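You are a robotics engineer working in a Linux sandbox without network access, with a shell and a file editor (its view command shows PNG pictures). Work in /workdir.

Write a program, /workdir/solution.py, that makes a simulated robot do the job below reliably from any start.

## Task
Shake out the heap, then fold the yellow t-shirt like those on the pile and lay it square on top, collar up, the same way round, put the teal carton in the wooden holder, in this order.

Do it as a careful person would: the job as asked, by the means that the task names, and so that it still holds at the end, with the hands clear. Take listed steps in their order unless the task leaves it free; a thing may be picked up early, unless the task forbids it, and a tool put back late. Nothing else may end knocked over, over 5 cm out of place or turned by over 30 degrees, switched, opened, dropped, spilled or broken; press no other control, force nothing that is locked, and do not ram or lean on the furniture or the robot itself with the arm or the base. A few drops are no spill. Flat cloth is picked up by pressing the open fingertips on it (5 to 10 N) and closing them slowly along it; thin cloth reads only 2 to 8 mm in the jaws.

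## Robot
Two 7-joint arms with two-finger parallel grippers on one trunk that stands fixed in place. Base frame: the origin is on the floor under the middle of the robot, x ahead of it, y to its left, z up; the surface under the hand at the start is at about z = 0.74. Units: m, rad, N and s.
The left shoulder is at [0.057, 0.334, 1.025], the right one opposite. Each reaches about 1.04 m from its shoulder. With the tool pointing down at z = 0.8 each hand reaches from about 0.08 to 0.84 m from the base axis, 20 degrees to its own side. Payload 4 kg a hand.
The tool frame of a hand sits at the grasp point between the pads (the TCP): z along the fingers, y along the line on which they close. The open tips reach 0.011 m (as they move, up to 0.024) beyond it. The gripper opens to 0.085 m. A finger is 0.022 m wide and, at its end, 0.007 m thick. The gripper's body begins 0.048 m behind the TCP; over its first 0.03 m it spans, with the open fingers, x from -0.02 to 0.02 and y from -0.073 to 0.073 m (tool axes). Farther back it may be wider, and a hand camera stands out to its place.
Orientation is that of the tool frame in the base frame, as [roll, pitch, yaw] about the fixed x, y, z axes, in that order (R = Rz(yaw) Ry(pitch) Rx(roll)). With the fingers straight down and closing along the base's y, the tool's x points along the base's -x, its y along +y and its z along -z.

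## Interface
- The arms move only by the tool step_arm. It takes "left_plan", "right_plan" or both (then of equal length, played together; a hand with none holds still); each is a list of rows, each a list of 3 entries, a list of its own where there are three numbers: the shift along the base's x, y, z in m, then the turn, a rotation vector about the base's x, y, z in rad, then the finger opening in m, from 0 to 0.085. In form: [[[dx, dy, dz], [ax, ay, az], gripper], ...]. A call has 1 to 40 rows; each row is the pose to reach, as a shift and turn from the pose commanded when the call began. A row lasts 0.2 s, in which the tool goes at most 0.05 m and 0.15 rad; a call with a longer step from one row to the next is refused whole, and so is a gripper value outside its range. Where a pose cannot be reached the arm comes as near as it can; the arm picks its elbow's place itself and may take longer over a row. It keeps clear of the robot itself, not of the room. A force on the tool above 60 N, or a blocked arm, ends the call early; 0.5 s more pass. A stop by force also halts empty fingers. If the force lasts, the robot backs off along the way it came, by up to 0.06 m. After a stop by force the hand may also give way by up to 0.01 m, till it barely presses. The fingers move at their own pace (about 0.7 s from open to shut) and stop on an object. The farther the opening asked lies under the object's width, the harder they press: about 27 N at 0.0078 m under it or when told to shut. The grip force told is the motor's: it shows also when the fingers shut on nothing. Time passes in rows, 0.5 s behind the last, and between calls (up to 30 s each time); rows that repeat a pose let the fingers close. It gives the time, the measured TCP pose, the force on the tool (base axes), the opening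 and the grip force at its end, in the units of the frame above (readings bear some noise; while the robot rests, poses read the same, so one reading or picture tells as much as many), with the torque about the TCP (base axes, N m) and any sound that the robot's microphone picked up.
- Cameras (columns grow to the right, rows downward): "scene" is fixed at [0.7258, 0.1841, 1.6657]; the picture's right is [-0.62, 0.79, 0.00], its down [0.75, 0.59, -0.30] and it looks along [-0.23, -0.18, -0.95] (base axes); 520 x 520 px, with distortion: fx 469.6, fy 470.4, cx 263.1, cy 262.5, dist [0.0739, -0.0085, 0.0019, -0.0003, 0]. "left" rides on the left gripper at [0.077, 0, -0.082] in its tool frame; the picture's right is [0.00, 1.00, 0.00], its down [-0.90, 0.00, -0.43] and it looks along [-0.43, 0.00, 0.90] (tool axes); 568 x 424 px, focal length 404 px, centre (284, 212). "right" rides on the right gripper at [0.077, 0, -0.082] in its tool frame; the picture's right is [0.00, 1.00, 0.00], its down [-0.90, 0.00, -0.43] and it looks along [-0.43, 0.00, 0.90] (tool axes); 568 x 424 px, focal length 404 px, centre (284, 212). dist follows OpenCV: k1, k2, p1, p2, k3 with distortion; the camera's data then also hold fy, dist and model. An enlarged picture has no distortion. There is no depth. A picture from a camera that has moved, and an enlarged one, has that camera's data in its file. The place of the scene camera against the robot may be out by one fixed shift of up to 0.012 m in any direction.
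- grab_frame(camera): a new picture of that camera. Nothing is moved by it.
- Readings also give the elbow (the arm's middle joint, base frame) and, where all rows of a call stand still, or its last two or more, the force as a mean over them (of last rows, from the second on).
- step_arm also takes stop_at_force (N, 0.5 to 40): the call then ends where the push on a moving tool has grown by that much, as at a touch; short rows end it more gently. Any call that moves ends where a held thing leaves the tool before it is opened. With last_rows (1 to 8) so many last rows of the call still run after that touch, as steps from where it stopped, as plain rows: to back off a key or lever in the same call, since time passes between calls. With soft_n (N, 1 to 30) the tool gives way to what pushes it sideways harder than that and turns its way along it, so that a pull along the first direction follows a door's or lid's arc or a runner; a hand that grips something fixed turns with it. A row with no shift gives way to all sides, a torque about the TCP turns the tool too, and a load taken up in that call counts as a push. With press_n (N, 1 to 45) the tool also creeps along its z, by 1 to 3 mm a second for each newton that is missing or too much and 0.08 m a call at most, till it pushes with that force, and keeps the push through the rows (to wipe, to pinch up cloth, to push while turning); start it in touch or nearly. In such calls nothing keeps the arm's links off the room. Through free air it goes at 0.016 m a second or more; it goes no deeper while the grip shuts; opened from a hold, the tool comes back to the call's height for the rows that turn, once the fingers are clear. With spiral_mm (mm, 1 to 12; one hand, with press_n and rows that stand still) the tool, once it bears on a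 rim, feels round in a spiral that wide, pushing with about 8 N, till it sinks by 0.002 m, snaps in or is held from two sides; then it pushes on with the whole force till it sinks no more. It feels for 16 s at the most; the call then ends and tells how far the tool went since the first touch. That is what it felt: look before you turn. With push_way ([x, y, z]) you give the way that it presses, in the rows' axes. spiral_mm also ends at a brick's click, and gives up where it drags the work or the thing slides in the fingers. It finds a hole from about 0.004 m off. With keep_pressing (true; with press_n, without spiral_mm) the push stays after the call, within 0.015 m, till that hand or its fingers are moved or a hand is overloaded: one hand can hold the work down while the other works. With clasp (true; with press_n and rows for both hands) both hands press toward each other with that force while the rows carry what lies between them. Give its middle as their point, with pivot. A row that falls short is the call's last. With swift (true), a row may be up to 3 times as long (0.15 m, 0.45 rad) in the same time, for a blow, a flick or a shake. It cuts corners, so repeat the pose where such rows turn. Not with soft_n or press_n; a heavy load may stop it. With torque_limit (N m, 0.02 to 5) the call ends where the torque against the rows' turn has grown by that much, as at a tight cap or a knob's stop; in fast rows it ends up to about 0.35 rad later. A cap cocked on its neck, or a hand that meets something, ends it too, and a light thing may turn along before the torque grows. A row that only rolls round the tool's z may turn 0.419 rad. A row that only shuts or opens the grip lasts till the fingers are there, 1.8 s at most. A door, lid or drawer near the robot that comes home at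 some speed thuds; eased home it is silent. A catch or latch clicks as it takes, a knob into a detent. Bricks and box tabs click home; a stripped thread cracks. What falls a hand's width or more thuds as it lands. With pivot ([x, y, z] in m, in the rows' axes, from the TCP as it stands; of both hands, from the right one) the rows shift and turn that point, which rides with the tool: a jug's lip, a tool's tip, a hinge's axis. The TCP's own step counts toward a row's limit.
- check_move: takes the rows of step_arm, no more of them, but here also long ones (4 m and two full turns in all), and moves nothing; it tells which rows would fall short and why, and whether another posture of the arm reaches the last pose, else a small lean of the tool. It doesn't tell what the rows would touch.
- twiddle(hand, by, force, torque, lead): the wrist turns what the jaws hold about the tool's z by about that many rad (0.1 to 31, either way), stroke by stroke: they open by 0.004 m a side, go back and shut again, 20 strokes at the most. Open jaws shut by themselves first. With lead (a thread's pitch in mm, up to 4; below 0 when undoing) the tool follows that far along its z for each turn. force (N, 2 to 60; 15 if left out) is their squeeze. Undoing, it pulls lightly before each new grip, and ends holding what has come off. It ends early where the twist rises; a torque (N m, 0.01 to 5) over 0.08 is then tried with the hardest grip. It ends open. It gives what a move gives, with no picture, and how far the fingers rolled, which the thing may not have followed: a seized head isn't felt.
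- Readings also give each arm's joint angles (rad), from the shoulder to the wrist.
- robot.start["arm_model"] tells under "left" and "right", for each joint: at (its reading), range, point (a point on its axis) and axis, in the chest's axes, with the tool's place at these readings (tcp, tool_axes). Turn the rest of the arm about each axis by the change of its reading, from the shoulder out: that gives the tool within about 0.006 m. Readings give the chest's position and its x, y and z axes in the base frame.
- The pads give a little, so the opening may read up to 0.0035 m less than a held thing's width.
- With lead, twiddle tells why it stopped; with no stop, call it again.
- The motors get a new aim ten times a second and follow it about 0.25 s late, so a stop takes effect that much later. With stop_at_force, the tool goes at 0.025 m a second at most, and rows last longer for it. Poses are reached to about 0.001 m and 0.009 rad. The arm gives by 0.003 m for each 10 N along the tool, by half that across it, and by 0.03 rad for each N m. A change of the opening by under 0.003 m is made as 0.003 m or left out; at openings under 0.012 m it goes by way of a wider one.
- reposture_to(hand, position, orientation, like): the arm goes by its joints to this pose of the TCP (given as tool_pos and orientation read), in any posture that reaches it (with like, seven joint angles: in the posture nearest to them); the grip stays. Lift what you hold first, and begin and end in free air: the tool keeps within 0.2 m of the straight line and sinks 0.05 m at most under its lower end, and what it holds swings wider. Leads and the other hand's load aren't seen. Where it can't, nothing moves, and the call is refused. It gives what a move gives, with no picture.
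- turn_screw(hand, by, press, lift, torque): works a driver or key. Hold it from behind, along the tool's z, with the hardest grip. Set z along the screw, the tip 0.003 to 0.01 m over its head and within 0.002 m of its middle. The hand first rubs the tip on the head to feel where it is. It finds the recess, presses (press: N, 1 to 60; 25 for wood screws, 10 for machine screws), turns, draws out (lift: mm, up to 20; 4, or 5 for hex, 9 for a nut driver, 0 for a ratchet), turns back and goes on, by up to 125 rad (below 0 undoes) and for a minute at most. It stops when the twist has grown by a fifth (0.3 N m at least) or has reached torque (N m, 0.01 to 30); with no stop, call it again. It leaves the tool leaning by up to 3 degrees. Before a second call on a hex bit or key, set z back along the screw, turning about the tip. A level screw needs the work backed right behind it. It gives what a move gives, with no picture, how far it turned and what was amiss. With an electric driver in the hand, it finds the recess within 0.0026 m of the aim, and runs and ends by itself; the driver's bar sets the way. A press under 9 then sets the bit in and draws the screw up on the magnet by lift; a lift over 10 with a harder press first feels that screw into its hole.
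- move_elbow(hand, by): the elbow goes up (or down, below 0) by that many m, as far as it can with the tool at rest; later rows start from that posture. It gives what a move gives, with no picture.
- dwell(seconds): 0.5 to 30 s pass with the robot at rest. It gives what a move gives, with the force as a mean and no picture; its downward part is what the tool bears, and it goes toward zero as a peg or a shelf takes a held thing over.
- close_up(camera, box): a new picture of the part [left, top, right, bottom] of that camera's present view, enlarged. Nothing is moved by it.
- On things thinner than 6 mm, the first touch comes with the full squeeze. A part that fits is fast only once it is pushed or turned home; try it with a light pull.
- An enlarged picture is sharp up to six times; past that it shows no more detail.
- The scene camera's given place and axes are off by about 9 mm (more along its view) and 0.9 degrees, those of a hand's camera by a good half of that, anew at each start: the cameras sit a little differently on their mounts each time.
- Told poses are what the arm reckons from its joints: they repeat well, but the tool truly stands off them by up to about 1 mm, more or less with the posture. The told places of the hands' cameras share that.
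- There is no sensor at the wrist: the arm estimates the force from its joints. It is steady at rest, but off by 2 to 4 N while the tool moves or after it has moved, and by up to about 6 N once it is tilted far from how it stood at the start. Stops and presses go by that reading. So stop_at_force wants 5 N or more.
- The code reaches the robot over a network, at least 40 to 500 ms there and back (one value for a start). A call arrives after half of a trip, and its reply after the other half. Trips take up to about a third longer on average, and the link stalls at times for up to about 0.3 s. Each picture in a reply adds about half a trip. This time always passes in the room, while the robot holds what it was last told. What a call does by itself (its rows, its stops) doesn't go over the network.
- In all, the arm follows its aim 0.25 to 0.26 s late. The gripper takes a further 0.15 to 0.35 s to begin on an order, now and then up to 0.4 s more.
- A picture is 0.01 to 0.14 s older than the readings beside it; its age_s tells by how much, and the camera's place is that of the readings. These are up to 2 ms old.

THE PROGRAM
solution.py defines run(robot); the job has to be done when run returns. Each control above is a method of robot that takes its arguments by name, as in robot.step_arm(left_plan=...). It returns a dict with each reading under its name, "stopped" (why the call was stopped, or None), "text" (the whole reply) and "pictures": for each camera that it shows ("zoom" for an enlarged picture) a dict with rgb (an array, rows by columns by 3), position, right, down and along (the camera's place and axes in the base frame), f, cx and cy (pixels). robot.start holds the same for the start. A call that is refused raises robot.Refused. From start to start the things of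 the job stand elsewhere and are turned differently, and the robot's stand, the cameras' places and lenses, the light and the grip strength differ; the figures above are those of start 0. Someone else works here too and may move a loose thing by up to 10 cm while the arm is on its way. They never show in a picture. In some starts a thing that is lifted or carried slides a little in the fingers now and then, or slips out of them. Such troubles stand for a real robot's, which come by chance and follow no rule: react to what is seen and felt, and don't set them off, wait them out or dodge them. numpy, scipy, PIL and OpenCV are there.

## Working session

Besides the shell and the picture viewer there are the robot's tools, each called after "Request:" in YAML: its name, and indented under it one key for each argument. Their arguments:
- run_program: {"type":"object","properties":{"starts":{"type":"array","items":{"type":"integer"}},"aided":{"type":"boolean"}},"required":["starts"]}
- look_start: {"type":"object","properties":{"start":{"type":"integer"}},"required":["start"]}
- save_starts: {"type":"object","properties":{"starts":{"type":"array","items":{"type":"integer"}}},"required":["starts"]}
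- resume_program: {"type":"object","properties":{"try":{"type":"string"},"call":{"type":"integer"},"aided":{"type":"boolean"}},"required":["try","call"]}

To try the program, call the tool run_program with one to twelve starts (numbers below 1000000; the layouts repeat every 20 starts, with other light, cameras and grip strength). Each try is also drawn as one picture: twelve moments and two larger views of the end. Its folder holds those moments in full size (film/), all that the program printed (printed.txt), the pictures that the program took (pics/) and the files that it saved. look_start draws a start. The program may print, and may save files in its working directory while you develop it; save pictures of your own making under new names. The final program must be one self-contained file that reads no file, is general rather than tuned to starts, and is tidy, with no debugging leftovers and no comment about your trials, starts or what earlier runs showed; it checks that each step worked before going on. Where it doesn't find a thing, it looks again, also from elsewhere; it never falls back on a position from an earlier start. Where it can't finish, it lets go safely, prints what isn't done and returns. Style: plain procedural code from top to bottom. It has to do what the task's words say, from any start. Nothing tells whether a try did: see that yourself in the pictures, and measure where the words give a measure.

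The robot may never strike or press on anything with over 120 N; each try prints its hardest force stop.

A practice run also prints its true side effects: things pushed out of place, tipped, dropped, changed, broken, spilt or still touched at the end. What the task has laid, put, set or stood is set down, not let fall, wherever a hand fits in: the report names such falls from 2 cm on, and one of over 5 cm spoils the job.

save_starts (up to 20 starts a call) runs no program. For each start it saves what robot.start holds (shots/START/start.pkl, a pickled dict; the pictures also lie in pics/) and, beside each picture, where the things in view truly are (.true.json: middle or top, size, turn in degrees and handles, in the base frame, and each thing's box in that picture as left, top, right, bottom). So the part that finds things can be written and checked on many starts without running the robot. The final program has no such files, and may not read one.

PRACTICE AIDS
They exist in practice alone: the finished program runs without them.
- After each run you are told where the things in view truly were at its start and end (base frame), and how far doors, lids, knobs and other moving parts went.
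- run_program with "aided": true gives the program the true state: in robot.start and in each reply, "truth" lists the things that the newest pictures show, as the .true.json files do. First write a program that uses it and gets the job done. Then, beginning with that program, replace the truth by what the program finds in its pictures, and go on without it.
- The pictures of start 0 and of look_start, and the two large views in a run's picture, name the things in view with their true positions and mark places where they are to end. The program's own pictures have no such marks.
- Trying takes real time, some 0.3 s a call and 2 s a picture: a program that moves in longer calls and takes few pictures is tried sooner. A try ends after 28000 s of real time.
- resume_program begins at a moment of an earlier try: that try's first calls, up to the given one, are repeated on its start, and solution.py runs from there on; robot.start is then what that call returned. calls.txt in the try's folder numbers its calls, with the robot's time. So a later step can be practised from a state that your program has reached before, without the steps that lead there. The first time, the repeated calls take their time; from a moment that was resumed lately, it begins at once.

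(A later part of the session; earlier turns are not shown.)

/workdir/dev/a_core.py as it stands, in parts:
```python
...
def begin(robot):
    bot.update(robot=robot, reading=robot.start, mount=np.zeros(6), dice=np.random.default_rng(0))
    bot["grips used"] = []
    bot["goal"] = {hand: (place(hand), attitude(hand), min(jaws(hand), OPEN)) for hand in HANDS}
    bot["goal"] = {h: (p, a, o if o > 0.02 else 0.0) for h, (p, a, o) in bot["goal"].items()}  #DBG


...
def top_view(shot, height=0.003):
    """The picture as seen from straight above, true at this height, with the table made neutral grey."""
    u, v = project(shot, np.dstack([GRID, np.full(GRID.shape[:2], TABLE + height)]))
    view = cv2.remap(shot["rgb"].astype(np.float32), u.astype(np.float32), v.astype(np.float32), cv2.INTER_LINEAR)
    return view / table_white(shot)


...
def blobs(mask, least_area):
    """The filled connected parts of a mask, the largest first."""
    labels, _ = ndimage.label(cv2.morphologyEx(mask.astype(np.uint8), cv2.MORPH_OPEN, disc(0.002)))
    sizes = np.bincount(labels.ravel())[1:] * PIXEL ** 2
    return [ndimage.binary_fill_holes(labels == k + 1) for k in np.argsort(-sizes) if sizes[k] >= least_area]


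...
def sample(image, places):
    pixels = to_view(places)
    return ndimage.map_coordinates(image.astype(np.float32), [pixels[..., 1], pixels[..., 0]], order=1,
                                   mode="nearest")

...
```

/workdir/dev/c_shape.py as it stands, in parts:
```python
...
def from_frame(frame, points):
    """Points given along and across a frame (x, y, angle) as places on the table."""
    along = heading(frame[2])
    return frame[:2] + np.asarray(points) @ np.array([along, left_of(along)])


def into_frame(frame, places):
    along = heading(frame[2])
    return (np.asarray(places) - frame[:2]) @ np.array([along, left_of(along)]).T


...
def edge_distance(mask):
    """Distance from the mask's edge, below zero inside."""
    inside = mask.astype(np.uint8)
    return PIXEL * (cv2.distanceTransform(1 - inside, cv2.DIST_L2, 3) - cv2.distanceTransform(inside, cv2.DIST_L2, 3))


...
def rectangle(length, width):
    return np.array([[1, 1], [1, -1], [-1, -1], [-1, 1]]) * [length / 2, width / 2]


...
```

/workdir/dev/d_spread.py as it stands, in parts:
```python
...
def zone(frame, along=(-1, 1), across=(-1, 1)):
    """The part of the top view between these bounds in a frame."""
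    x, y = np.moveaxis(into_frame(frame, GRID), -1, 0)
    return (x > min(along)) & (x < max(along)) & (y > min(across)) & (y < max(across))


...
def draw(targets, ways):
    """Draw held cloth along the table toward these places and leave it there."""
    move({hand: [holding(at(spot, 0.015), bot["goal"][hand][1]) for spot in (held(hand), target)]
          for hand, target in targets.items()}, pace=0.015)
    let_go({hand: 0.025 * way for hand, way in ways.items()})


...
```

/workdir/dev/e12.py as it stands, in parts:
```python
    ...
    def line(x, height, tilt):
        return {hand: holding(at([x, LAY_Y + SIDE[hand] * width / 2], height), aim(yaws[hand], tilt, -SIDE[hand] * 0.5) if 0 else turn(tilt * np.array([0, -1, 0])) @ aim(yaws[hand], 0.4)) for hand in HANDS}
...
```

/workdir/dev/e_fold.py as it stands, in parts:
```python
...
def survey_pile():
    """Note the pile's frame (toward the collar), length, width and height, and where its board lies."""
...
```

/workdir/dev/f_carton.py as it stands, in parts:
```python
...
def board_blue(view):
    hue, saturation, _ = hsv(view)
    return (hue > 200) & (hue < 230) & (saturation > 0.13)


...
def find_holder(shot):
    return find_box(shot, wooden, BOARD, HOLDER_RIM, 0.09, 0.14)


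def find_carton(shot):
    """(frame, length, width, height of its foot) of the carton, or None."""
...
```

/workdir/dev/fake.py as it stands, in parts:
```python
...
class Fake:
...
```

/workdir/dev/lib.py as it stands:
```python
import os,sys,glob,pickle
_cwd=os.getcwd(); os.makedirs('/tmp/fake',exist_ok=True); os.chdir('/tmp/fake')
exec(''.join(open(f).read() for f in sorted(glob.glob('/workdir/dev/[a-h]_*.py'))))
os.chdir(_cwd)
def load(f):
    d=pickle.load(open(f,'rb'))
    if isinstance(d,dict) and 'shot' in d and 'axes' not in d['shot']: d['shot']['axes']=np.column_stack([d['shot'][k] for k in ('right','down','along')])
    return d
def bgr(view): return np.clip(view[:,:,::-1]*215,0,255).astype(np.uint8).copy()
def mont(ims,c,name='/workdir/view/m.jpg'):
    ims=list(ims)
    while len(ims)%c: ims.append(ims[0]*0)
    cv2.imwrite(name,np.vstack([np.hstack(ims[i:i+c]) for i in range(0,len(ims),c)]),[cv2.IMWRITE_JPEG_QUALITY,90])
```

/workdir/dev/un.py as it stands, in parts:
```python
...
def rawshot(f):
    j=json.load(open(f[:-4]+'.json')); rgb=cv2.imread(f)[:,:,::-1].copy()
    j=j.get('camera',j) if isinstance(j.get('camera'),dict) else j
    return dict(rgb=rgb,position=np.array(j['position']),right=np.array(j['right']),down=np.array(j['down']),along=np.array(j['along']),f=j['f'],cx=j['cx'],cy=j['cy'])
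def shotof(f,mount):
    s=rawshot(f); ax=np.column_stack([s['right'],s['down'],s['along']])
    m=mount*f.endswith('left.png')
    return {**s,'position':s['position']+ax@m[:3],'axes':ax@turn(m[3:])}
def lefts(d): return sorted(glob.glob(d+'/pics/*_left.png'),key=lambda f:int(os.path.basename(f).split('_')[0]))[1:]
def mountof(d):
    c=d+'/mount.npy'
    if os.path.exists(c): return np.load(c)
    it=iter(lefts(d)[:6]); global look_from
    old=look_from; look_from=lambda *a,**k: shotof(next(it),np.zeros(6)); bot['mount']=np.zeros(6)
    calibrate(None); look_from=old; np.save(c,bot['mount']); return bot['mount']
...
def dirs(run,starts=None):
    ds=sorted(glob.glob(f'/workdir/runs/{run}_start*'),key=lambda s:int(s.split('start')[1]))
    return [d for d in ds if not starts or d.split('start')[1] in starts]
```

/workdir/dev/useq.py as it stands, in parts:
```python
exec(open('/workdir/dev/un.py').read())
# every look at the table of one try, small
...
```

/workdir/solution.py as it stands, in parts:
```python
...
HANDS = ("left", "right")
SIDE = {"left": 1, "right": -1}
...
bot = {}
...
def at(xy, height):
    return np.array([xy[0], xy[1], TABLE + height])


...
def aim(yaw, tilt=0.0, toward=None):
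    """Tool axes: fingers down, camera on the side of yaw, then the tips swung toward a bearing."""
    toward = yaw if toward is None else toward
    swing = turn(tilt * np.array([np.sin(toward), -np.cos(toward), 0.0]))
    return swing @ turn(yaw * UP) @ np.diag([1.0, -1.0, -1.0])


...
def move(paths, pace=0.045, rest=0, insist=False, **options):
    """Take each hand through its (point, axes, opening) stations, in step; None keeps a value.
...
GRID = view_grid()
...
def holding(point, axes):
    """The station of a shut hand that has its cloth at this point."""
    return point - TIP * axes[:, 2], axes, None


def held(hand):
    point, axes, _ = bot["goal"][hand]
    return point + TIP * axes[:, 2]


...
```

```bash
cd /workdir && grep -n "#DBG" dev/[a-h]_*.py | cut -c1-230
```

```text
dev/a_core.py:8:import pickle, time  #DBG
dev/a_core.py:9:_log = open('log.txt', 'w')  #DBG
dev/a_core.py:10:def log(*a): print(*a, file=_log, flush=True)  #DBG
dev/a_core.py:208:    log('  rows', len(rows), 'gap %.3f' % min(gaps))  #DBG
dev/a_core.py:219:        _t = time.time()  #DBG
dev/a_core.py:223:            log('  late', [np.round(place(hand) - batch[-1][hand][0], 3) for hand in paths])  #DBG
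dev/a_core.py:226:            log(' ', hand[0], 't=%.1f' % bot['reading']['time'], 'w%.0f' % (time.time() - _t), np.round(place(hand), 3), 'e%.3f' % np.linalg.norm(place(hand) - point), 'r%.2f' % Rotation.from_matrix(attitude(hand
dev/a_core.py:258:            log('posture', hand, bot['reading']['time'], bot['reading'][hand + '_joint angles'])  #DBG
dev/a_core.py:262:            log('REFUSED posture')  #DBG
dev/a_core.py:270:    bot["goal"] = {h: (p, a, o if o > 0.02 else 0.0) for h, (p, a, o) in bot["goal"].items()}  #DBG
dev/a_core.py:278:    bot['truth'] = {t['name']: t for t in sorted(reply.get('truth') or [], key=lambda t: t.get('centre', [0, 0, 0])[2])}  #DBG
dev/a_core.py:313:    pickle.dump(shots, open('cal.pkl', 'wb'))  #DBG
dev/a_core.py:335:    log('CAL', np.round(mount * 1000, 1), on_table.sum(), np.sum(abs(gaps(mount)) < 0.001))  #DBG
dev/a_core.py:428:def dump(name, shot, view=None, marks=(), **extra):  #DBG
dev/a_core.py:429:    bot['n'] = bot.get('n', 0) + 1  #DBG
dev/a_core.py:430:    name = '%02d_%s' % (bot['n'], name)  #DBG
dev/a_core.py:431:    pickle.dump(dict(shot=shot, truth=bot.get('truth'), **extra), open(name + '.pkl', 'wb'))  #DBG
dev/a_core.py:432:    if view is None:  #DBG
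dev/a_core.py:433:        cv2.imwrite(name + '.png', shot['rgb'][:, :, ::-1]); return  #DBG
dev/a_core.py:434:    im = np.clip(view[:, :, ::-1] * 215, 0, 255).astype(np.uint8).copy()  #DBG
dev/a_core.py:435:    for m in marks:  #DBG
dev/a_core.py:436:        q = np.round(to_view(np.atleast_2d(m)[:, :2])).astype(np.int32)  #DBG
dev/a_core.py:437:        cv2.circle(im, tuple(map(int, q[0])), 3, (0, 0, 255), 1)  #DBG
dev/a_core.py:438:        cv2.polylines(im, [q], False, (255, 0, 0), 1)  #DBG
dev/a_core.py:439:    cv2.imwrite(name + '.png', im[30:340, 220:560] if not extra.get('pile') else im[70:340, 10:280])  #DBG
dev/a_core.py:440:    t = bot.get('truth', {}).get('yellow t-shirt')  #DBG
dev/a_core.py:441:    log('DUMP', name, {k: t[k] for k in ('own_corners', 'neck', 'lies_open', 'top_z')} if t else '')  #DBG
dev/b_cloth.py:89:    log('MISSED')  #DBG
dev/b_cloth.py:149:    log('WIDTH', width, yaws)  #DBG
dev/d_spread.py:18:        bot['shot'] = shot  #DBG
dev/d_spread.py:99:    log('CHOOSE overlap %.2f misfit %.4f front %d' % (overlap, misfit, front_up), np.round(frame, 2), np.round(collar, 2))  #DBG
dev/d_spread.py:119:    log('READY angle %.2f body %.3f misfit %.4f along %.3f across %.3f turn %.2f beyond %.3f' % (wrap(frame[2] - np.pi), covered(mask, frame, BODY), misfit, along, across, wrap(collar[2] - frame[2]), beyond))  
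dev/d_spread.py:128:    log('SLEEVES', [round(covered(mask, frame, SLEEVE * [1, -SIDE[hand]]), 2) for hand in HANDS])  #DBG
dev/d_spread.py:135:        if bot["reading"]["time"] > 1000: raise Failed("time")  #DBG
dev/d_spread.py:144:            show('flat', ready)  #DBG
dev/d_spread.py:147:        dump('lay_' + bot['grips used'][-1][:4], bot['shot'], view, [np.array([p[0][:2] + TIP * p[1][:2, 2], p[0][:2] + TIP * p[1][:2, 2] + (0.04 if h == 'left' else 0.015) * heading(p[2])]) for h, p in (poses 
dev/d_spread.py:226:        show('flip', frame)  #DBG
dev/d_spread.py:229:        show('pull', frame)  #DBG
dev/d_spread.py:234:            show('hem', frame)  #DBG
dev/d_spread.py:241:def show(name, frame=None, marks=None):  #DBG
dev/d_spread.py:242:    dump(name, bot['shot'], top_view(bot['shot']), marks or ([] if frame is None else [from_frame(frame, PATTERN)[[0, 2, 4, 5, 6, 7, 9, 10, 11, 12, 14]][k] for k in range(11)]))  #DBG
dev/e_fold.py:17:    log('POSES', {h: (round(p[2], 2), round(np.arccos(-p[1][2, 2]), 2), jaws(h)) for h, p in poses.items()})  #DBG
dev/e_fold.py:31:    log('OFFCENTRE', area(part), into_frame(frame, GRID[part])[:, 1].mean() if part.any() else None)  #DBG
dev/e_fold.py:46:    log('COLLAR', frame, left, right, hem, end, [jaws(h) for h in HANDS])  #DBG
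dev/e_fold.py:57:    log('SWUNG', swung)  #DBG
dev/e_fold.py:69:        show('side', marks=[from_frame(frame, [[0, s * width / 2], [-0.44, s * width / 2]]) for s in (1, -1)])  #DBG
dev/e_fold.py:70:        log('STICKS', side, (side * into_frame(frame, GRID[mask])[:, 1]).max() - width / 2)  #DBG
dev/e_fold.py:95:    dump('folded', bot['shot'], view, [from_frame(frame, rectangle(length, width)[[0, 1, 2, 3, 0]])])  #DBG
dev/e_fold.py:96:    log('FOLDED', frame, length, width, area(mask) / length / width, collar_offset(mask, frame), truly(frame))  #DBG
dev/e_fold.py:105:def truly(frame):  #DBG
dev/e_fold.py:106:    t = bot['truth'].get('yellow t-shirt')  #DBG
dev/e_fold.py:107:    return t and ({k: np.round(into_frame(frame, np.array(t[k])[..., :2]), 3).tolist() for k in ('corners', 'own_corners', 'neck')}, t['top_z'])  #DBG
dev/e_fold.py:156:            dump('pile', shots[1], view, [from_frame(found[0], rectangle(*found[1:])[[0, 1, 2, 3, 0]])], pile=1, other=shots[0])  #DBG
dev/e_fold.py:157:            log('PILE', found, height, bot['truth'].get('folded yellow t-shirt'))  #DBG
dev/e_fold.py:186:    log('HOLDS', holds, length, [jaws(h) for h in HANDS])  #DBG
dev/e_fold.py:213:    dump('done', shots[1], view, [from_frame(pile, rectangle(length, width)[[0, 1, 2, 3, 0]])], pile=1, other=shots[0], frame=bot['pile'])  #DBG
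dev/e_fold.py:219:    log('DONE beyond %.3f print %.3f %.3f height %.3f neck %.3f' % (beyond, along, across, height - top, neck - along), truly(pile))  #DBG
dev/e_fold.py:230:    log('OFFPILE', np.round(heights, 3), top)  #DBG
dev/f_carton.py:70:        dump('look', shot, top_view(shot, 0.03), [from_frame(found[0], rectangle(*found[1:3])[[0, 1, 2, 3, 0]])] if found else [], pile=1)  #DBG
dev/f_carton.py:88:        dump('look', shot, top_view(shot, 0.037), [from_frame(carton[0], rectangle(*carton[1:3])[[0, 1, 2, 3, 0]])] if carton else [], pile=1)  #DBG
dev/f_carton.py:89:        log('CARTON', before, carton, bot['truth'].get('teal carton'))  #DBG
dev/f_carton.py:124:        log('HOLDER', holder, bot['truth'].get('wooden holder'), carton)  #DBG
dev/h_run.py:22:            log('MISHAP', mishap, bot['reading']['time'])  #DBG
```

```bash
cd /workdir && cat > /tmp/durs.py <<'E'
import sys,glob,os
d=sys.argv[1]
pics=sorted([f for f in glob.glob(d+'/pics/*.png') if not os.path.basename(f).startswith('000')],key=lambda f:int(os.path.basename(f).split('_')[0]))
t0=0; line=[]; k=0
for l in open(d+'/calls.txt'):
    n,t,_,kind=l.split()[:4]; t=float(t)
    if kind=='grab_frame':
        print('%4s'%n,' '.join(line),'->',os.path.basename(pics[k])[:-4] if k<len(pics) else ''); line=[]; k+=1
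    else: line.append('%s%.1f'%({'step_arm':'','dwell':'D','reposture_to':'R'}[kind],t-t0))
    t0=t
print(' '.join(line))
E
python3 /tmp/durs.py runs/052_start202
```

```text
   4 R8.1 R7.9 2.7 -> 006_left
   6 2.0 -> 008_left
   8 2.1 -> 011_left
  10 1.9 -> 013_left
  12 3.0 -> 016_left
  14 1.7 -> 018_left
  16 3.2 -> 021_left
  18 1.7 -> 023_left
  20 3.0 -> 026_left
  30 3.6 3.4 2.2 5.0 4.3 4.8 1.4 1.5 2.6 -> 040_left
  44 4.2 4.1 6.0 4.0 3.1 1.1 4.1 6.0 1.6 1.4 R6.0 R6.0 2.5 -> 061_left
  59 3.8 3.4 6.0 4.0 3.5 1.6 1.2 3.6 4.3 4.1 4.6 1.4 1.4 2.6 -> 081_left
  73 4.1 3.4 1.9 4.0 2.6 1.0 4.0 6.3 1.6 1.6 R6.3 R5.3 2.5 -> 099_left
  87 3.6 3.4 2.2 4.5 3.1 0.9 4.1 5.9 1.6 1.4 R6.2 R6.1 2.5 -> 116_left
  99 3.0 3.4 2.2 6.2 2.5 1.8 4.1 6.1 1.4 1.6 3.0 -> 130_left
 112 3.8 D1.2 3.4 2.4 4.2 2.8 1.0 4.0 6.2 1.6 1.5 1.7 -> 145_left
 122 3.6 3.4 2.8 4.1 4.0 4.8 1.4 1.4 2.6 -> 157_left
 136 4.6 3.4 2.2 4.9 4.2 0.9 4.1 6.1 1.6 1.6 R5.9 R8.2 2.5 -> 173_left
 150 4.6 3.4 3.0 5.1 7.1 1.0 3.9 5.9 1.4 1.4 R5.9 R6.4 2.5 -> 189_left
 162 3.5 4.2 2.2 5.4 3.3 1.0 4.0 6.0 1.8 1.7 3.1 -> 203_left
 170 2.9 3.4 2.1 4.0 1.8 1.4 2.3 -> 211_left
 178 2.6 3.4 1.7 2.0 2.1 1.4 2.4 -> 220_left
 186 2.8 3.4 2.1 4.0 1.4 1.4 2.3 -> 229_left
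 194 2.7 3.3 1.8 1.6 1.4 1.4 2.4 -> 237_left
 202 4.3 4.1 6.1 1.6 3.3 2.2 4.0 -> 246_left
 212 3.7 D1.3 3.4 3.0 3.2 2.3 2.1 R5.3 3.2 -> 257_left
 221 2.7 D1.2 3.4 3.0 3.2 2.0 1.6 3.8 -> 266_left
 225 3.1 3.7 6.0 -> 271_scene
 236 1.7 1.6 1.2 3.4 5.5 4.2 4.5 1.6 1.4 2.6 -> 282_left
 250 4.6 3.4 6.0 3.9 6.2 1.0 4.8 5.8 1.6 1.6 R5.9 R7.7 2.5 -> 298_left
 264 4.2 3.3 2.4 5.0 5.7 1.0 4.1 5.9 1.4 1.4 R6.2 R5.8 2.6 -> 313_left
 278 4.0 3.4 1.8 6.4 5.8 1.0 4.7 5.9 1.6 1.4 R5.9 R5.3 2.6 -> 328_left
 293 2.8 3.3 2.4 6.6 D1.3 3.2 1.0 4.0 6.1 1.6 1.4 R6.1 R5.3 2.7 -> 344_left
 306 3.8 D1.2 3.4 2.2 4.0 2.3 1.0 4.8 6.8 1.6 2.3 4.4 -> 358_left
 314 2.8 3.3 2.2 4.0 1.6 1.5 2.3 -> 366_left
 322 2.8 3.3 1.8 1.8 2.0 1.3 2.4 -> 375_left
 331 3.0 D1.3 3.4 3.0 1.3 2.5 1.4 2.9 -> 384_left
 340 3.0 D1.3 3.3 2.0 3.4 1.5 1.4 2.9 -> 393_left
 349 3.7 4.1 6.0 3.2 2.5 2.1 D1.3 3.0 -> 403_left
 353 3.7 3.3 6.0 -> 407_scene
 364 2.0 1.5 1.2 3.8 5.0 4.2 4.8 1.5 1.5 2.6 -> 418_left
 378 4.3 3.5 1.8 4.1 4.0 1.0 4.1 6.1 1.5 1.6 R6.2 R6.4 2.5 -> 433_left
 394 3.1 D1.3 3.3 6.0 6.0 D1.3 3.3 1.0 4.0 6.0 1.6 1.4 R5.8 R5.3 2.5 -> 450_left
 406 2.9 4.1 2.2 5.8 3.7 0.9 4.1 6.0 1.3 1.6 3.1 -> 462_left
 420 3.8 D1.3 4.1 2.6 4.3 D1.3 2.0 0.9 4.2 6.2 1.6 2.3 3.6 -> 477_left
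 428 3.4 3.3 2.2 4.0 2.1 1.4 2.3 -> 485_left
 436 2.6 3.4 1.7 2.2 2.0 1.4 2.3 -> 493_left
 446 3.0 D1.2 3.4 3.2 1.8 2.5 2.1 D1.3 3.7 -> 504_left
 454 2.6 3.4 1.8 4.0 1.3 1.6 2.2 -> 512_left
 462 2.7 3.3 2.0 1.4 1.4 1.4 2.3 -> 520_left
 472 3.5 D1.3 3.4 3.2 1.4 2.2 2.1 D1.3 4.0 -> 530_left
 482 3.8 D1.3 3.5 2.2 3.4 1.5 1.4 D1.3 3.4 -> 541_left
 492 3.4 3.4 3.2 3.2 2.4 1.6 D1.2 R5.2 2.8 -> 551_left
 496 3.0 3.4 6.0 -> 555_scene
 507 1.8 1.6 1.2 3.4 5.9 4.9 5.1 1.4 1.3 2.2 -> 566_left
 517 3.3 3.4 1.9 5.0 4.1 4.9 1.3 1.4 2.6 -> 576_left
 531 3.8 3.4 6.0 4.1 2.5 1.1 4.2 5.9 1.6 1.5 R6.1 R6.8 2.5 -> 591_left
 545 3.2 3.4 6.0 3.9 5.0 1.0 4.0 6.1 1.6 1.4 R5.9 R6.7 2.5 -> 606_left
 557 2.8 3.4 2.2 5.7 2.8 1.0 4.1 6.1 1.6 1.7 3.7 -> 618_left
 565 3.0 3.4 2.0 3.9 2.6 1.3 2.8 -> 626_left
 573 2.6 3.4 2.0 2.1 2.4 1.4 2.3 -> 634_left
 582 2.8 D1.3 3.3 6.0 1.6 1.8 2.1 3.8 -> 644_left
 590 3.0 3.4 1.8 4.0 2.9 1.4 2.7 -> 652_left
 598 2.5 3.4 1.8 2.0 2.0 1.3 2.4 -> 660_left
 608 3.1 D1.3 3.4 2.8 1.4 2.5 1.4 D1.2 3.2 -> 670_left
 613 2.0 1.1 2.8 2.5 -> 675_left
 626 3.4 D1.2 3.4 2.0 4.1 2.1 1.0 4.1 5.9 1.6 1.7 3.6 -> 689_left
 640 3.7 3.4 2.0 3.9 3.0 1.8 4.8 5.9 1.6 1.6 R6.2 R6.0 2.5 -> 703_left
 648 3.1 3.4 5.9 3.2 1.6 1.5 2.7 -> 711_left
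 658 2.8 3.4 5.9 3.3 3.2 2.1 D1.2 R5.8 3.4 -> 722_left
 662 3.0 3.4 2.8 -> 726_scene
 664 1.9 -> 728_scene
 669 3.9 1.6 1.5 3.4 -> 733_left
 671 1.8 -> 735_left
 673 3.1 -> 737_left
 688 3.2 1.4 1.4 1.7 2.5 4.0 4.9 6.4 2.1 3.3 4.5 R12.7 R10.4 1.6 -> 753_left
 690 1.7 -> 755_left
 692 1.8 -> 757_left
 694 1.6 -> 759_left
 696 3.0 -> 761_left
 705 1.4 2.0 2.2 1.2 1.9 1.4 1.4 2.7 -> 771_left
 707 2.1 -> 773_left
 716 2.0 1.8 2.2 1.2 1.6 1.2 1.3 2.2 -> 782_left
1.2 1.4
```

```bash
cd /workdir && cat > /tmp/room.py <<'E'
exec(open('/workdir/dev/un.py').read())
for run in ('052','046'):
  for d in dirs(run):
    m=mountof(d); it=iter(lefts(d)[6:])
    shots=[]
    def look_from(*a,**k):
        shots.append(shotof(next(it),m)); return shots[-1]
    try: survey_pile()
    except Exception as e: print(d,e); continue
    pile=bot['pile']
    s=shots[0]
    blue=np.any(blobs(board_blue(top_view(s,0.009)),0.002),axis=0)
    q=into_frame(pile[0],GRID[blue])
    h=find_holder(s); c=find_carton(s)
    hq=into_frame(pile[0],from_frame(h[0],rectangle(*h[1:3]))) if h else np.zeros((1,2))
    cq=into_frame(pile[0],from_frame(c[0],rectangle(*c[1:3]))) if c else np.zeros((1,2))
    room=sample(edge_distance(bot['board']),np.array([[0.65,0.158],[0.6,0.158],[0.7,0.158]]))
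    print(d[-3:],'w/2 %.3f'%(pile[2]/2),'board edge beyond pile %.3f'%(-np.percentile(q[:,1],0.3)-pile[2]/2),'along',np.round(np.percentile(q[:,0],[0.3,99.7]),3),'holder %.3f carton %.3f'%(-hq[:,1].min()-pile[2]/2,-cq[:,1].min()-pile[2]/2),'room',np.round(room,3))
E
python3 /tmp/room.py
```

```text
200 w/2 0.091 board edge beyond pile 0.106 along [-0.13   0.141] holder 0.113 carton 0.094 room [0.086 0.088 0.082]
201 w/2 0.090 board edge beyond pile 0.105 along [-0.129  0.141] holder 0.112 carton 0.093 room [0.073 0.091 0.057]
202 w/2 0.091 board edge beyond pile 0.105 along [-0.13   0.138] holder 0.110 carton 0.092 room [0.059 0.063 0.057]
204 w/2 0.090 board edge beyond pile 0.106 along [-0.128  0.143] holder 0.111 carton 0.092 room [0.08  0.086 0.075]
207 w/2 0.090 board edge beyond pile 0.106 along [-0.13   0.138] holder 0.110 carton 0.092 room [0.057 0.057 0.057]
208 w/2 0.091 board edge beyond pile 0.107 along [-0.127  0.14 ] holder 0.109 carton 0.095 room [0.069 0.065 0.073]
211 w/2 0.092 board edge beyond pile 0.108 along [-0.125  0.139] holder 0.108 carton 0.094 room [0.061 0.065 0.059]
214 w/2 0.091 board edge beyond pile 0.106 along [-0.129  0.139] holder 0.111 carton 0.094 room [0.065 0.074 0.056]
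215 w/2 0.091 board edge beyond pile 0.106 along [-0.13  0.14] holder 0.111 carton 0.092 room [0.069 0.063 0.074]
216 w/2 0.091 board edge beyond pile 0.107 along [-0.128  0.142] holder 0.111 carton 0.094 room [0.078 0.071 0.087]
218 w/2 0.091 board edge beyond pile 0.107 along [-0.13  0.14] holder 0.112 carton 0.092 room [0.074 0.076 0.074]
219 w/2 0.092 board edge beyond pile 0.107 along [-0.127  0.139] holder 0.111 carton 0.094 room [0.088 0.099 0.075]
105 w/2 0.091 board edge beyond pile 0.106 along [-0.129  0.14 ] holder 0.111 carton 0.093 room [0.084 0.09  0.08 ]
106 w/2 0.091 board edge beyond pile 0.106 along [-0.13   0.139] holder 0.111 carton 0.094 room [0.082 0.086 0.079]
108 w/2 0.092 board edge beyond pile 0.106 along [-0.129  0.141] holder 0.111 carton 0.094 room [0.067 0.063 0.073]
109 w/2 0.091 board edge beyond pile 0.106 along [-0.129  0.141] holder 0.111 carton 0.093 room [0.088 0.086 0.09 ]
110 w/2 0.091 board edge beyond pile 0.106 along [-0.131  0.139] holder 0.111 carton 0.092 room [0.076 0.078 0.074]
112 w/2 0.091 board edge beyond pile 0.106 along [-0.128  0.14 ] holder 0.110 carton 0.093 room [0.057 0.061 0.055]
117 w/2 0.092 board edge beyond pile 0.106 along [-0.127  0.137] holder 0.108 carton 0.092 room [0.059 0.059 0.059]
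118 w/2 0.091 board edge beyond pile 0.106 along [-0.129  0.141] holder 0.111 carton 0.095 room [0.076 0.076 0.074]
121 w/2 0.091 board edge beyond pile 0.105 along [-0.131  0.141] holder 0.112 carton 0.092 room [0.076 0.092 0.059]
123 w/2 0.091 board edge beyond pile 0.105 along [-0.13   0.139] holder 0.112 carton 0.092 room [0.091 0.103 0.078]
127 w/2 0.090 board edge beyond pile 0.108 along [-0.13   0.138] holder 0.110 carton 0.095 room [0.057 0.057 0.057]
133 w/2 0.091 board edge beyond pile 0.106 along [-0.128  0.14 ] holder 0.110 carton 0.094 room [0.082 0.091 0.074]
```

```bash
cd /workdir && python3 - <<'E'
p='dev/d_spread.py'; s=open(p).read()
old='''    """Draw held cloth along the table toward these places and leave it there."""
    move({hand: [holding(at(spot, 0.015), bot["goal"][hand][1]) for spot in (held(hand), target)]
'''
new='''    """Draw held cloth along the table toward these places, but clear of the pile's board, and leave it there."""
    aside = [0, min(sample(edge_distance(bot["board"]), targets["left"][None])[0] - 0.055, 0)]
    move({hand: [holding(at(spot, 0.015), bot["goal"][hand][1]) for spot in (held(hand), target + aside)]
'''
assert s.count(old)==1; open(p,'w').write(s.replace(old,new))
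E
python3 dev/final.py && cp solution.py dev/old/sol_cand.py
cat > dev/spy.py <<'E'


import traceback
_run = run
class Spy:
    def __init__(self, robot):
        self.r = robot; self.f = open('log.txt', 'w')
    def __getattr__(self, name):
        return getattr(self.r, name)
    def step_arm(self, **k):
        out = self.r.step_arm(**k)
        st = '/'.join(f.name for f in traceback.extract_stack()[:-2] if f.name not in ('run', '<module>', 'fold_onto_pile') and 'solution' in f.filename)
        print('%.1f' % out['time'], st, {a: b for a, b in k.items() if 'plan' not in a},
              *[(h[0], np.round(out[h + '_tool_pos'], 3).tolist(), np.round(out[h + '_wrist_force']).tolist(), out[h + '_opening']) for h in HANDS],
              'STOP ' + str(out['stopped']) if out['stopped'] else '', file=self.f, flush=True)
        if out['stopped'] and 'stop_at_force' not in k or 'thud' in out['text']:
            print('   TEXT', out['text'].replace('\n', ' | ')[:900], file=self.f, flush=True)
        return out
def run(robot):
    _run(Spy(robot))
E
cat dev/spy.py >> solution.py; cat /tmp/dry2.py | head -60
```

```text
unused globals {'run'}
keys {'reading', 'pile', 'mount', 'dice', 'robot', 'grips used', 'board', 'goal'} lines 1311 long []
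import sys; sys.path.insert(0,'/workdir/dev'); sys.path.insert(0,'/workdir')
exec(open('/workdir/dev/un.py').read())
import fake, solution, time
d='/workdir/runs/045_start102'
shots=[rawshot(f) for f in lefts(d)]
F=fake.Fake(shots); t=time.time()
solution.begin(F); solution.bot['board']=False
solution.go_to_rest(); solution.recover(); solution.stand_down()
def refuse(**k): raise F.Refused()
F.reposture_to=refuse; solution.settle_posture('left'); print('ok')
F=fake.Fake(shots); solution.MOST_SHAKES=8; solution.run(F); print(time.time()-t)
```

```bash
cd /tmp && cat > /tmp/dry3.py <<'E'
import sys; sys.path.insert(0,'/workdir/dev'); sys.path.insert(0,'/workdir')
exec(open('/workdir/dev/un.py').read())
import fake, solution as S, time
d='/workdir/runs/052_start214'
shots=[rawshot(f) for f in lefts(d)]
F=fake.Fake(shots)
S.begin(F); S.bot['board']=S.zone(np.array([0.66,0.42,0.0]),(-0.15,0.15),(-0.2,1))
for y in (0.15,0.2):
    S.move({h:(S.at([0.62,y-0.03 if h=='left' else y-0.42],0.03),S.aim(0),0.0) for h in S.HANDS})
    old=S.let_go; S.let_go=lambda a: print({h:np.round(S.held(h),3) for h in a})
    S.draw({'left':np.array([0.62,y]),'right':np.array([0.62,y-0.45])},{h:np.array([0,S.SIDE[h]]) for h in S.HANDS})
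    S.let_go=old
E
python3 /tmp/dry3.py 2>&1 | tail; cd /workdir; sed -n 1,60p dev/fake.py | grep -n -E "text|wrist_force|time"
```

```text
{'left': array([0.62 , 0.15 , 0.755]), 'right': array([ 0.62 , -0.3  ,  0.755])}
{'left': array([0.62 , 0.166, 0.755]), 'right': array([ 0.62 , -0.284,  0.755])}
2:import json, glob, pickle, sys, os, numpy as np, time
25:        s.r['time'] += 0.2 * len(left_plan or right_plan) + 0.5
40:    t = time.time(); solution.run(Fake(shots)); print('ok', time.time() - t)
```

Request:
run_program:
  starts: [303,305,306,309,310,312,313,317,302,314,311,315]

```text
start 303: the program ran to its end; ended at 779 s after 315 calls; force stops 0; side effects: none; picture: runs/053_start303/film.png
truly, at the start (base frame, m): yellow t-shirt middle [0.678, 0.071, 0.775], its own corners (two of the hem, then the upper outer ends) [[0.722, 0.063, 0.741], [0.672, 0.044, 0.742], [0.562, 0.061, 0.741], [0.718, 0.128, 0.741]], the middle of its top edge [0.649, 0.071, 0.796], 18% lying open; teal carton middle [0.568, 0.317, 0.763], turned -102.0 degrees; wooden holder top [0.707, 0.276, 0.753], turned -106.0 degrees; pile board middle [0.673, 0.413, 0.753], turned -106.0 degrees; folded yellow t-shirt middle [0.68, 0.453, 0.78], turned -105.0 degrees; folded yellow t-shirt middle [0.689, 0.453, 0.759], turned -107.0 degrees
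truly, at the end (base frame, m): yellow t-shirt middle [0.666, 0.455, 0.805], its own corners (two of the hem, then the upper outer ends) [[0.739, 0.466, 0.798], [0.709, 0.421, 0.797], [0.722, 0.475, 0.8], [0.694, 0.423, 0.807]], the middle of its top edge [0.777, 0.424, 0.792], 27% lying open; teal carton middle [0.707, 0.276, 0.767], turned -107.0 degrees; wooden holder top [0.707, 0.276, 0.753], turned -106.0 degrees; folded yellow t-shirt middle [0.677, 0.454, 0.78], turned -105.0 degrees; pile board middle [0.673, 0.413, 0.753], turned -106.0 degrees; folded yellow t-shirt middle [0.689, 0.453, 0.759], turned -107.0 degrees
Starting over, as the cloth slipped.
Starting over, as the shirt got out of shape.

start 305: the program ran to its end; ended at 1134 s after 429 calls; force stops 0; side effects: none; picture: runs/053_start305/film.png
truly, at the start (base frame, m): yellow t-shirt middle [0.674, 0.067, 0.772], its own corners (two of the hem, then the upper outer ends) [[0.67, 0.146, 0.741], [0.679, 0.074, 0.741], [0.576, 0.018, 0.741], [0.751, 0.122, 0.741]], the middle of its top edge [0.652, -0.017, 0.745], 20% lying open; teal carton middle [0.578, 0.292, 0.763], turned -93.0 degrees; wooden holder top [0.722, 0.274, 0.753], turned -97.0 degrees; folded yellow t-shirt middle [0.668, 0.444, 0.78], turned -96.0 degrees; pile board middle [0.668, 0.404, 0.753], turned -97.0 degrees; folded yellow t-shirt middle [0.678, 0.442, 0.759], turned -98.0 degrees
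truly, at the end (base frame, m): yellow t-shirt middle [0.658, 0.441, 0.805], its own corners (two of the hem, then the upper outer ends) [[0.732, 0.47, 0.801], [0.705, 0.386, 0.806], [0.711, 0.465, 0.798], [0.692, 0.418, 0.805]], the middle of its top edge [0.775, 0.434, 0.792], 27% lying open; teal carton middle [0.722, 0.273, 0.767], turned -97.0 degrees; wooden holder top [0.722, 0.274, 0.753], turned -97.0 degrees; folded yellow t-shirt middle [0.667, 0.445, 0.78], turned -96.0 degrees; pile board middle [0.668, 0.404, 0.753], turned -97.0 degrees; folded yellow t-shirt middle [0.677, 0.442, 0.759], turned -98.0 degrees
Starting over, as the fold is not neat.
Starting over, as the shirt does not lie square on the pile.

start 306: the program ran to its end; ended at 4029 s after 1465 calls; force stops 0; side effects: none; picture: runs/053_start306/film.png
truly, at the start (base frame, m): yellow t-shirt middle [0.656, 0.073, 0.772], its own corners (two of the hem, then the upper outer ends) [[0.66, -0.006, 0.741], [0.651, 0.066, 0.741], [0.754, 0.123, 0.741], [0.579, 0.019, 0.741]], the middle of its top edge [0.678, 0.157, 0.745], 20% lying open; teal carton middle [0.546, 0.291, 0.763], turned -92.0 degrees; wooden holder top [0.69, 0.276, 0.753], turned -96.0 degrees; folded yellow t-shirt middle [0.632, 0.445, 0.78], turned -95.0 degrees; pile board middle [0.633, 0.405, 0.753], turned -96.0 degrees; folded yellow t-shirt middle [0.642, 0.444, 0.759], turned -97.0 degrees
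truly, at the end (base frame, m): yellow t-shirt middle [0.616, 0.445, 0.805], its own corners (two of the hem, then the upper outer ends) [[0.69, 0.475, 0.8], [0.671, 0.421, 0.798], [0.645, 0.431, 0.805], [0.649, 0.415, 0.807]], the middle of its top edge [0.736, 0.444, 0.792], 28% lying open; teal carton middle [0.69, 0.276, 0.767], turned -95.0 degrees; wooden holder top [0.69, 0.276, 0.753], turned -96.0 degrees; folded yellow t-shirt middle [0.631, 0.445, 0.78], turned -95.0 degrees; pile board middle [0.633, 0.405, 0.753], turned -96.0 degrees; folded yellow t-shirt middle [0.642, 0.444, 0.759], turned -97.0 degrees
Starting over, as the cloth slipped.
Starting over, as the fold is not neat.
Starting over, as the cloth slipped.
Starting over, as the cloth slipped.
Starting over, as the fold is not neat.
Starting over, as the cloth slipped.
Starting over, as the cloth slipped.
Starting over, as the cloth slipped.
Starting over, as the fold is not neat.
Starting over, as the cloth slipped.
Starting over, as the shirt got out of shape.
Starting over, as the shirt got out of shape.
Starting over, as the cloth slipped.

start 309: the program ran to its end; ended at 776 s after 329 calls; force stops 0; side effects: none; picture: runs/053_start309/film.png
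truly, at the start (base frame, m): yellow t-shirt middle [0.674, 0.067, 0.772], its own corners (two of the hem, then the upper outer ends) [[0.67, 0.146, 0.741], [0.679, 0.074, 0.741], [0.576, 0.018, 0.741], [0.751, 0.122, 0.741]], the middle of its top edge [0.652, -0.017, 0.745], 20% lying open; teal carton middle [0.552, 0.285, 0.763], turned -85.0 degrees; wooden holder top [0.697, 0.287, 0.753], turned -89.0 degrees; folded yellow t-shirt middle [0.62, 0.448, 0.78], turned -88.0 degrees; pile board middle [0.626, 0.408, 0.753], turned -89.0 degrees; folded yellow t-shirt middle [0.63, 0.453, 0.759], turned -91.0 degrees
truly, at the end (base frame, m): yellow t-shirt middle [0.607, 0.444, 0.806], its own corners (two of the hem, then the upper outer ends) [[0.653, 0.48, 0.797], [0.677, 0.417, 0.803], [0.619, 0.461, 0.8], [0.631, 0.412, 0.808]], the middle of its top edge [0.714, 0.443, 0.792], 24% lying open; teal carton middle [0.697, 0.286, 0.767], turned -90.0 degrees; wooden holder top [0.697, 0.287, 0.753], turned -89.0 degrees; folded yellow t-shirt middle [0.618, 0.447, 0.78], turned -88.0 degrees; folded yellow t-shirt middle [0.63, 0.453, 0.759], turned -91.0 degrees; pile board middle [0.626, 0.408, 0.753], turned -89.0 degrees
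Starting over, as the shirt does not lie square on the pile.

start 310: the program ran to its end; ended at 1247 s after 427 calls; force stops 0; side effects: none; picture: runs/053_start310/film.png
truly, at the start (base frame, m): yellow t-shirt middle [0.674, 0.067, 0.772], its own corners (two of the hem, then the upper outer ends) [[0.67, 0.146, 0.741], [0.679, 0.074, 0.741], [0.576, 0.018, 0.741], [0.751, 0.122, 0.741]], the middle of its top edge [0.652, -0.017, 0.745], 20% lying open; teal carton middle [0.542, 0.281, 0.763], turned -91.0 degrees; wooden holder top [0.687, 0.269, 0.753], turned -95.0 degrees; folded yellow t-shirt middle [0.625, 0.437, 0.78], turned -93.0 degrees; pile board middle [0.627, 0.396, 0.753], turned -95.0 degrees; folded yellow t-shirt middle [0.635, 0.437, 0.759], turned -96.0 degrees
truly, at the end (base frame, m): yellow t-shirt middle [0.614, 0.442, 0.806], its own corners (two of the hem, then the upper outer ends) [[0.684, 0.482, 0.799], [0.672, 0.407, 0.798], [0.636, 0.469, 0.812], [0.633, 0.414, 0.809]], the middle of its top edge [0.723, 0.439, 0.792], 25% lying open; teal carton middle [0.687, 0.269, 0.767], turned -95.0 degrees; wooden holder top [0.687, 0.269, 0.753], turned -95.0 degrees; folded yellow t-shirt middle [0.625, 0.437, 0.78], turned -93.0 degrees; folded yellow t-shirt middle [0.635, 0.437, 0.759], turned -96.0 degrees; pile board middle [0.627, 0.396, 0.753], turned -95.0 degrees
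Starting over, as the shirt got out of shape.
Starting over, as an arm was held up.

start 312: the program ran to its end; ended at 422 s after 172 calls; force stops 0; side effects: none; picture: runs/053_start312/film.png
truly, at the start (base frame, m): yellow t-shirt middle [0.674, 0.067, 0.772], its own corners (two of the hem, then the upper outer ends) [[0.67, 0.146, 0.741], [0.679, 0.074, 0.741], [0.576, 0.018, 0.741], [0.751, 0.122, 0.741]], the middle of its top edge [0.652, -0.017, 0.745], 20% lying open; teal carton middle [0.544, 0.261, 0.763], turned -90.0 degrees; wooden holder top [0.689, 0.251, 0.753], turned -94.0 degrees; folded yellow t-shirt middle [0.625, 0.418, 0.78], turned -93.0 degrees; pile board middle [0.627, 0.378, 0.753], turned -94.0 degrees; folded yellow t-shirt middle [0.635, 0.419, 0.759], turned -95.0 degrees
truly, at the end (base frame, m): yellow t-shirt middle [0.614, 0.42, 0.805], its own corners (two of the hem, then the upper outer ends) [[0.674, 0.442, 0.799], [0.678, 0.392, 0.8], [0.628, 0.414, 0.795], [0.657, 0.387, 0.804]], the middle of its top edge [0.729, 0.419, 0.792], 26% lying open; teal carton middle [0.69, 0.251, 0.767], turned -94.0 degrees; wooden holder top [0.689, 0.251, 0.753], turned -94.0 degrees; folded yellow t-shirt middle [0.625, 0.418, 0.78], turned -93.0 degrees; folded yellow t-shirt middle [0.635, 0.419, 0.759], turned -95.0 degrees; pile board middle [0.627, 0.378, 0.753], turned -94.0 degrees

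start 313: the program ran to its end; ended at 377 s after 162 calls; force stops 0; side effects: none; picture: runs/053_start313/film.png
truly, at the start (base frame, m): yellow t-shirt middle [0.678, 0.071, 0.775], its own corners (two of the hem, then the upper outer ends) [[0.722, 0.063, 0.741], [0.672, 0.044, 0.742], [0.562, 0.061, 0.741], [0.718, 0.128, 0.741]], the middle of its top edge [0.649, 0.071, 0.796], 18% lying open; teal carton middle [0.555, 0.299, 0.763], turned -97.0 degrees; wooden holder top [0.698, 0.273, 0.753], turned -101.0 degrees; folded yellow t-shirt middle [0.653, 0.446, 0.78], turned -99.0 degrees; pile board middle [0.651, 0.406, 0.753], turned -101.0 degrees; folded yellow t-shirt middle [0.663, 0.443, 0.759], turned -102.0 degrees
truly, at the end (base frame, m): yellow t-shirt middle [0.643, 0.449, 0.805], its own corners (two of the hem, then the upper outer ends) [[0.717, 0.471, 0.8], [0.691, 0.424, 0.799], [0.712, 0.449, 0.796], [0.663, 0.423, 0.811]], the middle of its top edge [0.756, 0.441, 0.792], 26% lying open; teal carton middle [0.699, 0.274, 0.767], turned -101.0 degrees; wooden holder top [0.698, 0.273, 0.753], turned -101.0 degrees; folded yellow t-shirt middle [0.653, 0.446, 0.78], turned -99.0 degrees; pile board middle [0.651, 0.406, 0.753], turned -101.0 degrees; folded yellow t-shirt middle [0.663, 0.443, 0.759], turned -102.0 degrees

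start 317: the program ran to its end; ended at 1619 s after 619 calls; force stops 0; side effects: none; picture: runs/053_start317/film.png
truly, at the start (base frame, m): yellow t-shirt middle [0.656, 0.073, 0.772], its own corners (two of the hem, then the upper outer ends) [[0.66, -0.006, 0.741], [0.651, 0.066, 0.741], [0.754, 0.123, 0.741], [0.579, 0.019, 0.741]], the middle of its top edge [0.678, 0.157, 0.745], 20% lying open; teal carton middle [0.521, 0.261, 0.763], turned -87.0 degrees; wooden holder top [0.666, 0.258, 0.753], turned -91.0 degrees; pile board middle [0.599, 0.382, 0.753], turned -91.0 degrees; folded yellow t-shirt middle [0.595, 0.422, 0.78], turned -90.0 degrees; folded yellow t-shirt middle [0.605, 0.425, 0.759], turned -93.0 degrees
truly, at the end (base frame, m): yellow t-shirt middle [0.578, 0.42, 0.805], its own corners (two of the hem, then the upper outer ends) [[0.641, 0.443, 0.797], [0.633, 0.404, 0.803], [0.616, 0.441, 0.798], [0.601, 0.386, 0.812]], the middle of its top edge [0.701, 0.42, 0.792], 27% lying open; teal carton middle [0.667, 0.259, 0.767], turned -90.0 degrees; wooden holder top [0.666, 0.258, 0.753], turned -91.0 degrees; folded yellow t-shirt middle [0.593, 0.421, 0.78], turned -90.0 degrees; folded yellow t-shirt middle [0.605, 0.425, 0.759], turned -93.0 degrees; pile board middle [0.599, 0.381, 0.753], turned -91.0 degrees
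Starting over, as the shirt got out of shape.
Starting over, as the shirt does not lie square on the pile.

start 302: the program ran to its end; ended at 940 s after 401 calls; force stops 0; side effects: none; picture: runs/053_start302/film.png
truly, at the start (base frame, m): yellow t-shirt middle [0.652, 0.07, 0.775], its own corners (two of the hem, then the upper outer ends) [[0.608, 0.077, 0.741], [0.658, 0.097, 0.742], [0.767, 0.08, 0.741], [0.612, 0.012, 0.741]], the middle of its top edge [0.681, 0.069, 0.796], 18% lying open; teal carton middle [0.541, 0.266, 0.763], turned -91.0 degrees; wooden holder top [0.685, 0.253, 0.753], turned -95.0 degrees; folded yellow t-shirt middle [0.624, 0.421, 0.78], turned -94.0 degrees; pile board middle [0.626, 0.381, 0.753], turned -95.0 degrees; folded yellow t-shirt middle [0.634, 0.421, 0.759], turned -96.0 degrees
truly, at the end (base frame, m): yellow t-shirt middle [0.609, 0.42, 0.805], its own corners (two of the hem, then the upper outer ends) [[0.657, 0.471, 0.798], [0.654, 0.349, 0.8], [0.65, 0.434, 0.799], [0.645, 0.394, 0.801]], the middle of its top edge [0.732, 0.416, 0.793], 29% lying open; teal carton middle [0.685, 0.255, 0.767], turned -95.0 degrees; wooden holder top [0.685, 0.253, 0.753], turned -95.0 degrees; folded yellow t-shirt middle [0.624, 0.421, 0.78], turned -94.0 degrees; folded yellow t-shirt middle [0.634, 0.421, 0.759], turned -96.0 degrees; pile board middle [0.626, 0.381, 0.753], turned -95.0 degrees
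Starting over, as the shirt is not where it was.
Starting over, as the shirt got out of shape.
Starting over, as the shirt got out of shape.
Starting over, as the shirt got out of shape.

start 314: the program ran to its end; ended at 757 s after 299 calls; force stops 0; side effects: none; picture: runs/053_start314/film.png
truly, at the start (base frame, m): yellow t-shirt middle [0.656, 0.073, 0.772], its own corners (two of the hem, then the upper outer ends) [[0.66, -0.006, 0.741], [0.651, 0.066, 0.741], [0.754, 0.123, 0.741], [0.579, 0.019, 0.741]], the middle of its top edge [0.678, 0.157, 0.745], 20% lying open; teal carton middle [0.572, 0.281, 0.763], turned -98.0 degrees; wooden holder top [0.714, 0.25, 0.753], turned -102.0 degrees
truly, at the end (base frame, m): yellow t-shirt middle [0.66, 0.425, 0.806], its own corners (two of the hem, then the upper outer ends) [[0.729, 0.445, 0.795], [0.693, 0.359, 0.808], [0.691, 0.453, 0.809], [0.686, 0.41, 0.801]], the middle of its top edge [0.767, 0.411, 0.793], 25% lying open; teal carton middle [0.714, 0.248, 0.767], turned -102.0 degrees; wooden holder top [0.714, 0.25, 0.753], turned -102.0 degrees; folded yellow t-shirt middle [0.675, 0.424, 0.78], turned -101.0 degrees; pile board middle [0.671, 0.384, 0.753], turned -102.0 degrees; folded yellow t-shirt middle [0.685, 0.422, 0.759], turned -104.0 degrees
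Starting over, as the fold is not neat.

start 311: the program ran to its end; ended at 998 s after 398 calls; force stops 0; side effects: none; picture: runs/053_start311/film.png
truly, at the start (base frame, m): yellow t-shirt middle [0.678, 0.071, 0.775], its own corners (two of the hem, then the upper outer ends) [[0.722, 0.063, 0.741], [0.672, 0.044, 0.742], [0.562, 0.061, 0.741], [0.718, 0.128, 0.741]], the middle of its top edge [0.649, 0.071, 0.796], 18% lying open; teal carton middle [0.54, 0.266, 0.763], turned -89.0 degrees; wooden holder top [0.685, 0.258, 0.753], turned -93.0 degrees; folded yellow t-shirt middle [0.619, 0.424, 0.78], turned -92.0 degrees; pile board middle [0.622, 0.384, 0.753], turned -93.0 degrees; folded yellow t-shirt middle [0.629, 0.426, 0.759], turned -95.0 degrees
truly, at the end (base frame, m): yellow t-shirt middle [0.607, 0.421, 0.805], its own corners (two of the hem, then the upper outer ends) [[0.683, 0.458, 0.802], [0.684, 0.385, 0.797], [0.621, 0.431, 0.795], [0.625, 0.388, 0.807]], the middle of its top edge [0.718, 0.423, 0.792], 26% lying open; teal carton middle [0.685, 0.257, 0.767], turned -93.0 degrees; wooden holder top [0.685, 0.258, 0.753], turned -93.0 degrees; folded yellow t-shirt middle [0.619, 0.424, 0.78], turned -92.0 degrees; folded yellow t-shirt middle [0.629, 0.426, 0.759], turned -95.0 degrees; pile board middle [0.622, 0.384, 0.753], turned -93.0 degrees
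Starting over, as the cloth slipped.
Starting over, as the shirt got out of shape.

start 315: the program ran to its end; ended at 375 s after 162 calls; force stops 0; side effects: none; picture: runs/053_start315/film.png
truly, at the start (base frame, m): yellow t-shirt middle [0.678, 0.07, 0.775], its own corners (two of the hem, then the upper outer ends) [[0.722, 0.063, 0.741], [0.672, 0.043, 0.742], [0.562, 0.061, 0.741], [0.718, 0.128, 0.741]], the middle of its top edge [0.649, 0.071, 0.796], 18% lying open; teal carton middle [0.575, 0.262, 0.763], turned -81.0 degrees; wooden holder top [0.719, 0.274, 0.753], turned -85.0 degrees; folded yellow t-shirt middle [0.63, 0.429, 0.78], turned -84.0 degrees; pile board middle [0.639, 0.39, 0.753], turned -85.0 degrees
truly, at the end (base frame, m): yellow t-shirt middle [0.62, 0.428, 0.806], its own corners (two of the hem, then the upper outer ends) [[0.691, 0.461, 0.799], [0.685, 0.411, 0.8], [0.647, 0.448, 0.799], [0.663, 0.39, 0.81]], the middle of its top edge [0.727, 0.436, 0.792], 25% lying open; teal carton middle [0.72, 0.274, 0.767], turned -85.0 degrees; wooden holder top [0.719, 0.274, 0.753], turned -85.0 degrees; folded yellow t-shirt middle [0.63, 0.429, 0.78], turned -84.0 degrees; folded yellow t-shirt middle [0.642, 0.438, 0.759], turned -86.0 degrees; pile board middle [0.639, 0.39, 0.753], turned -85.0 degrees
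```

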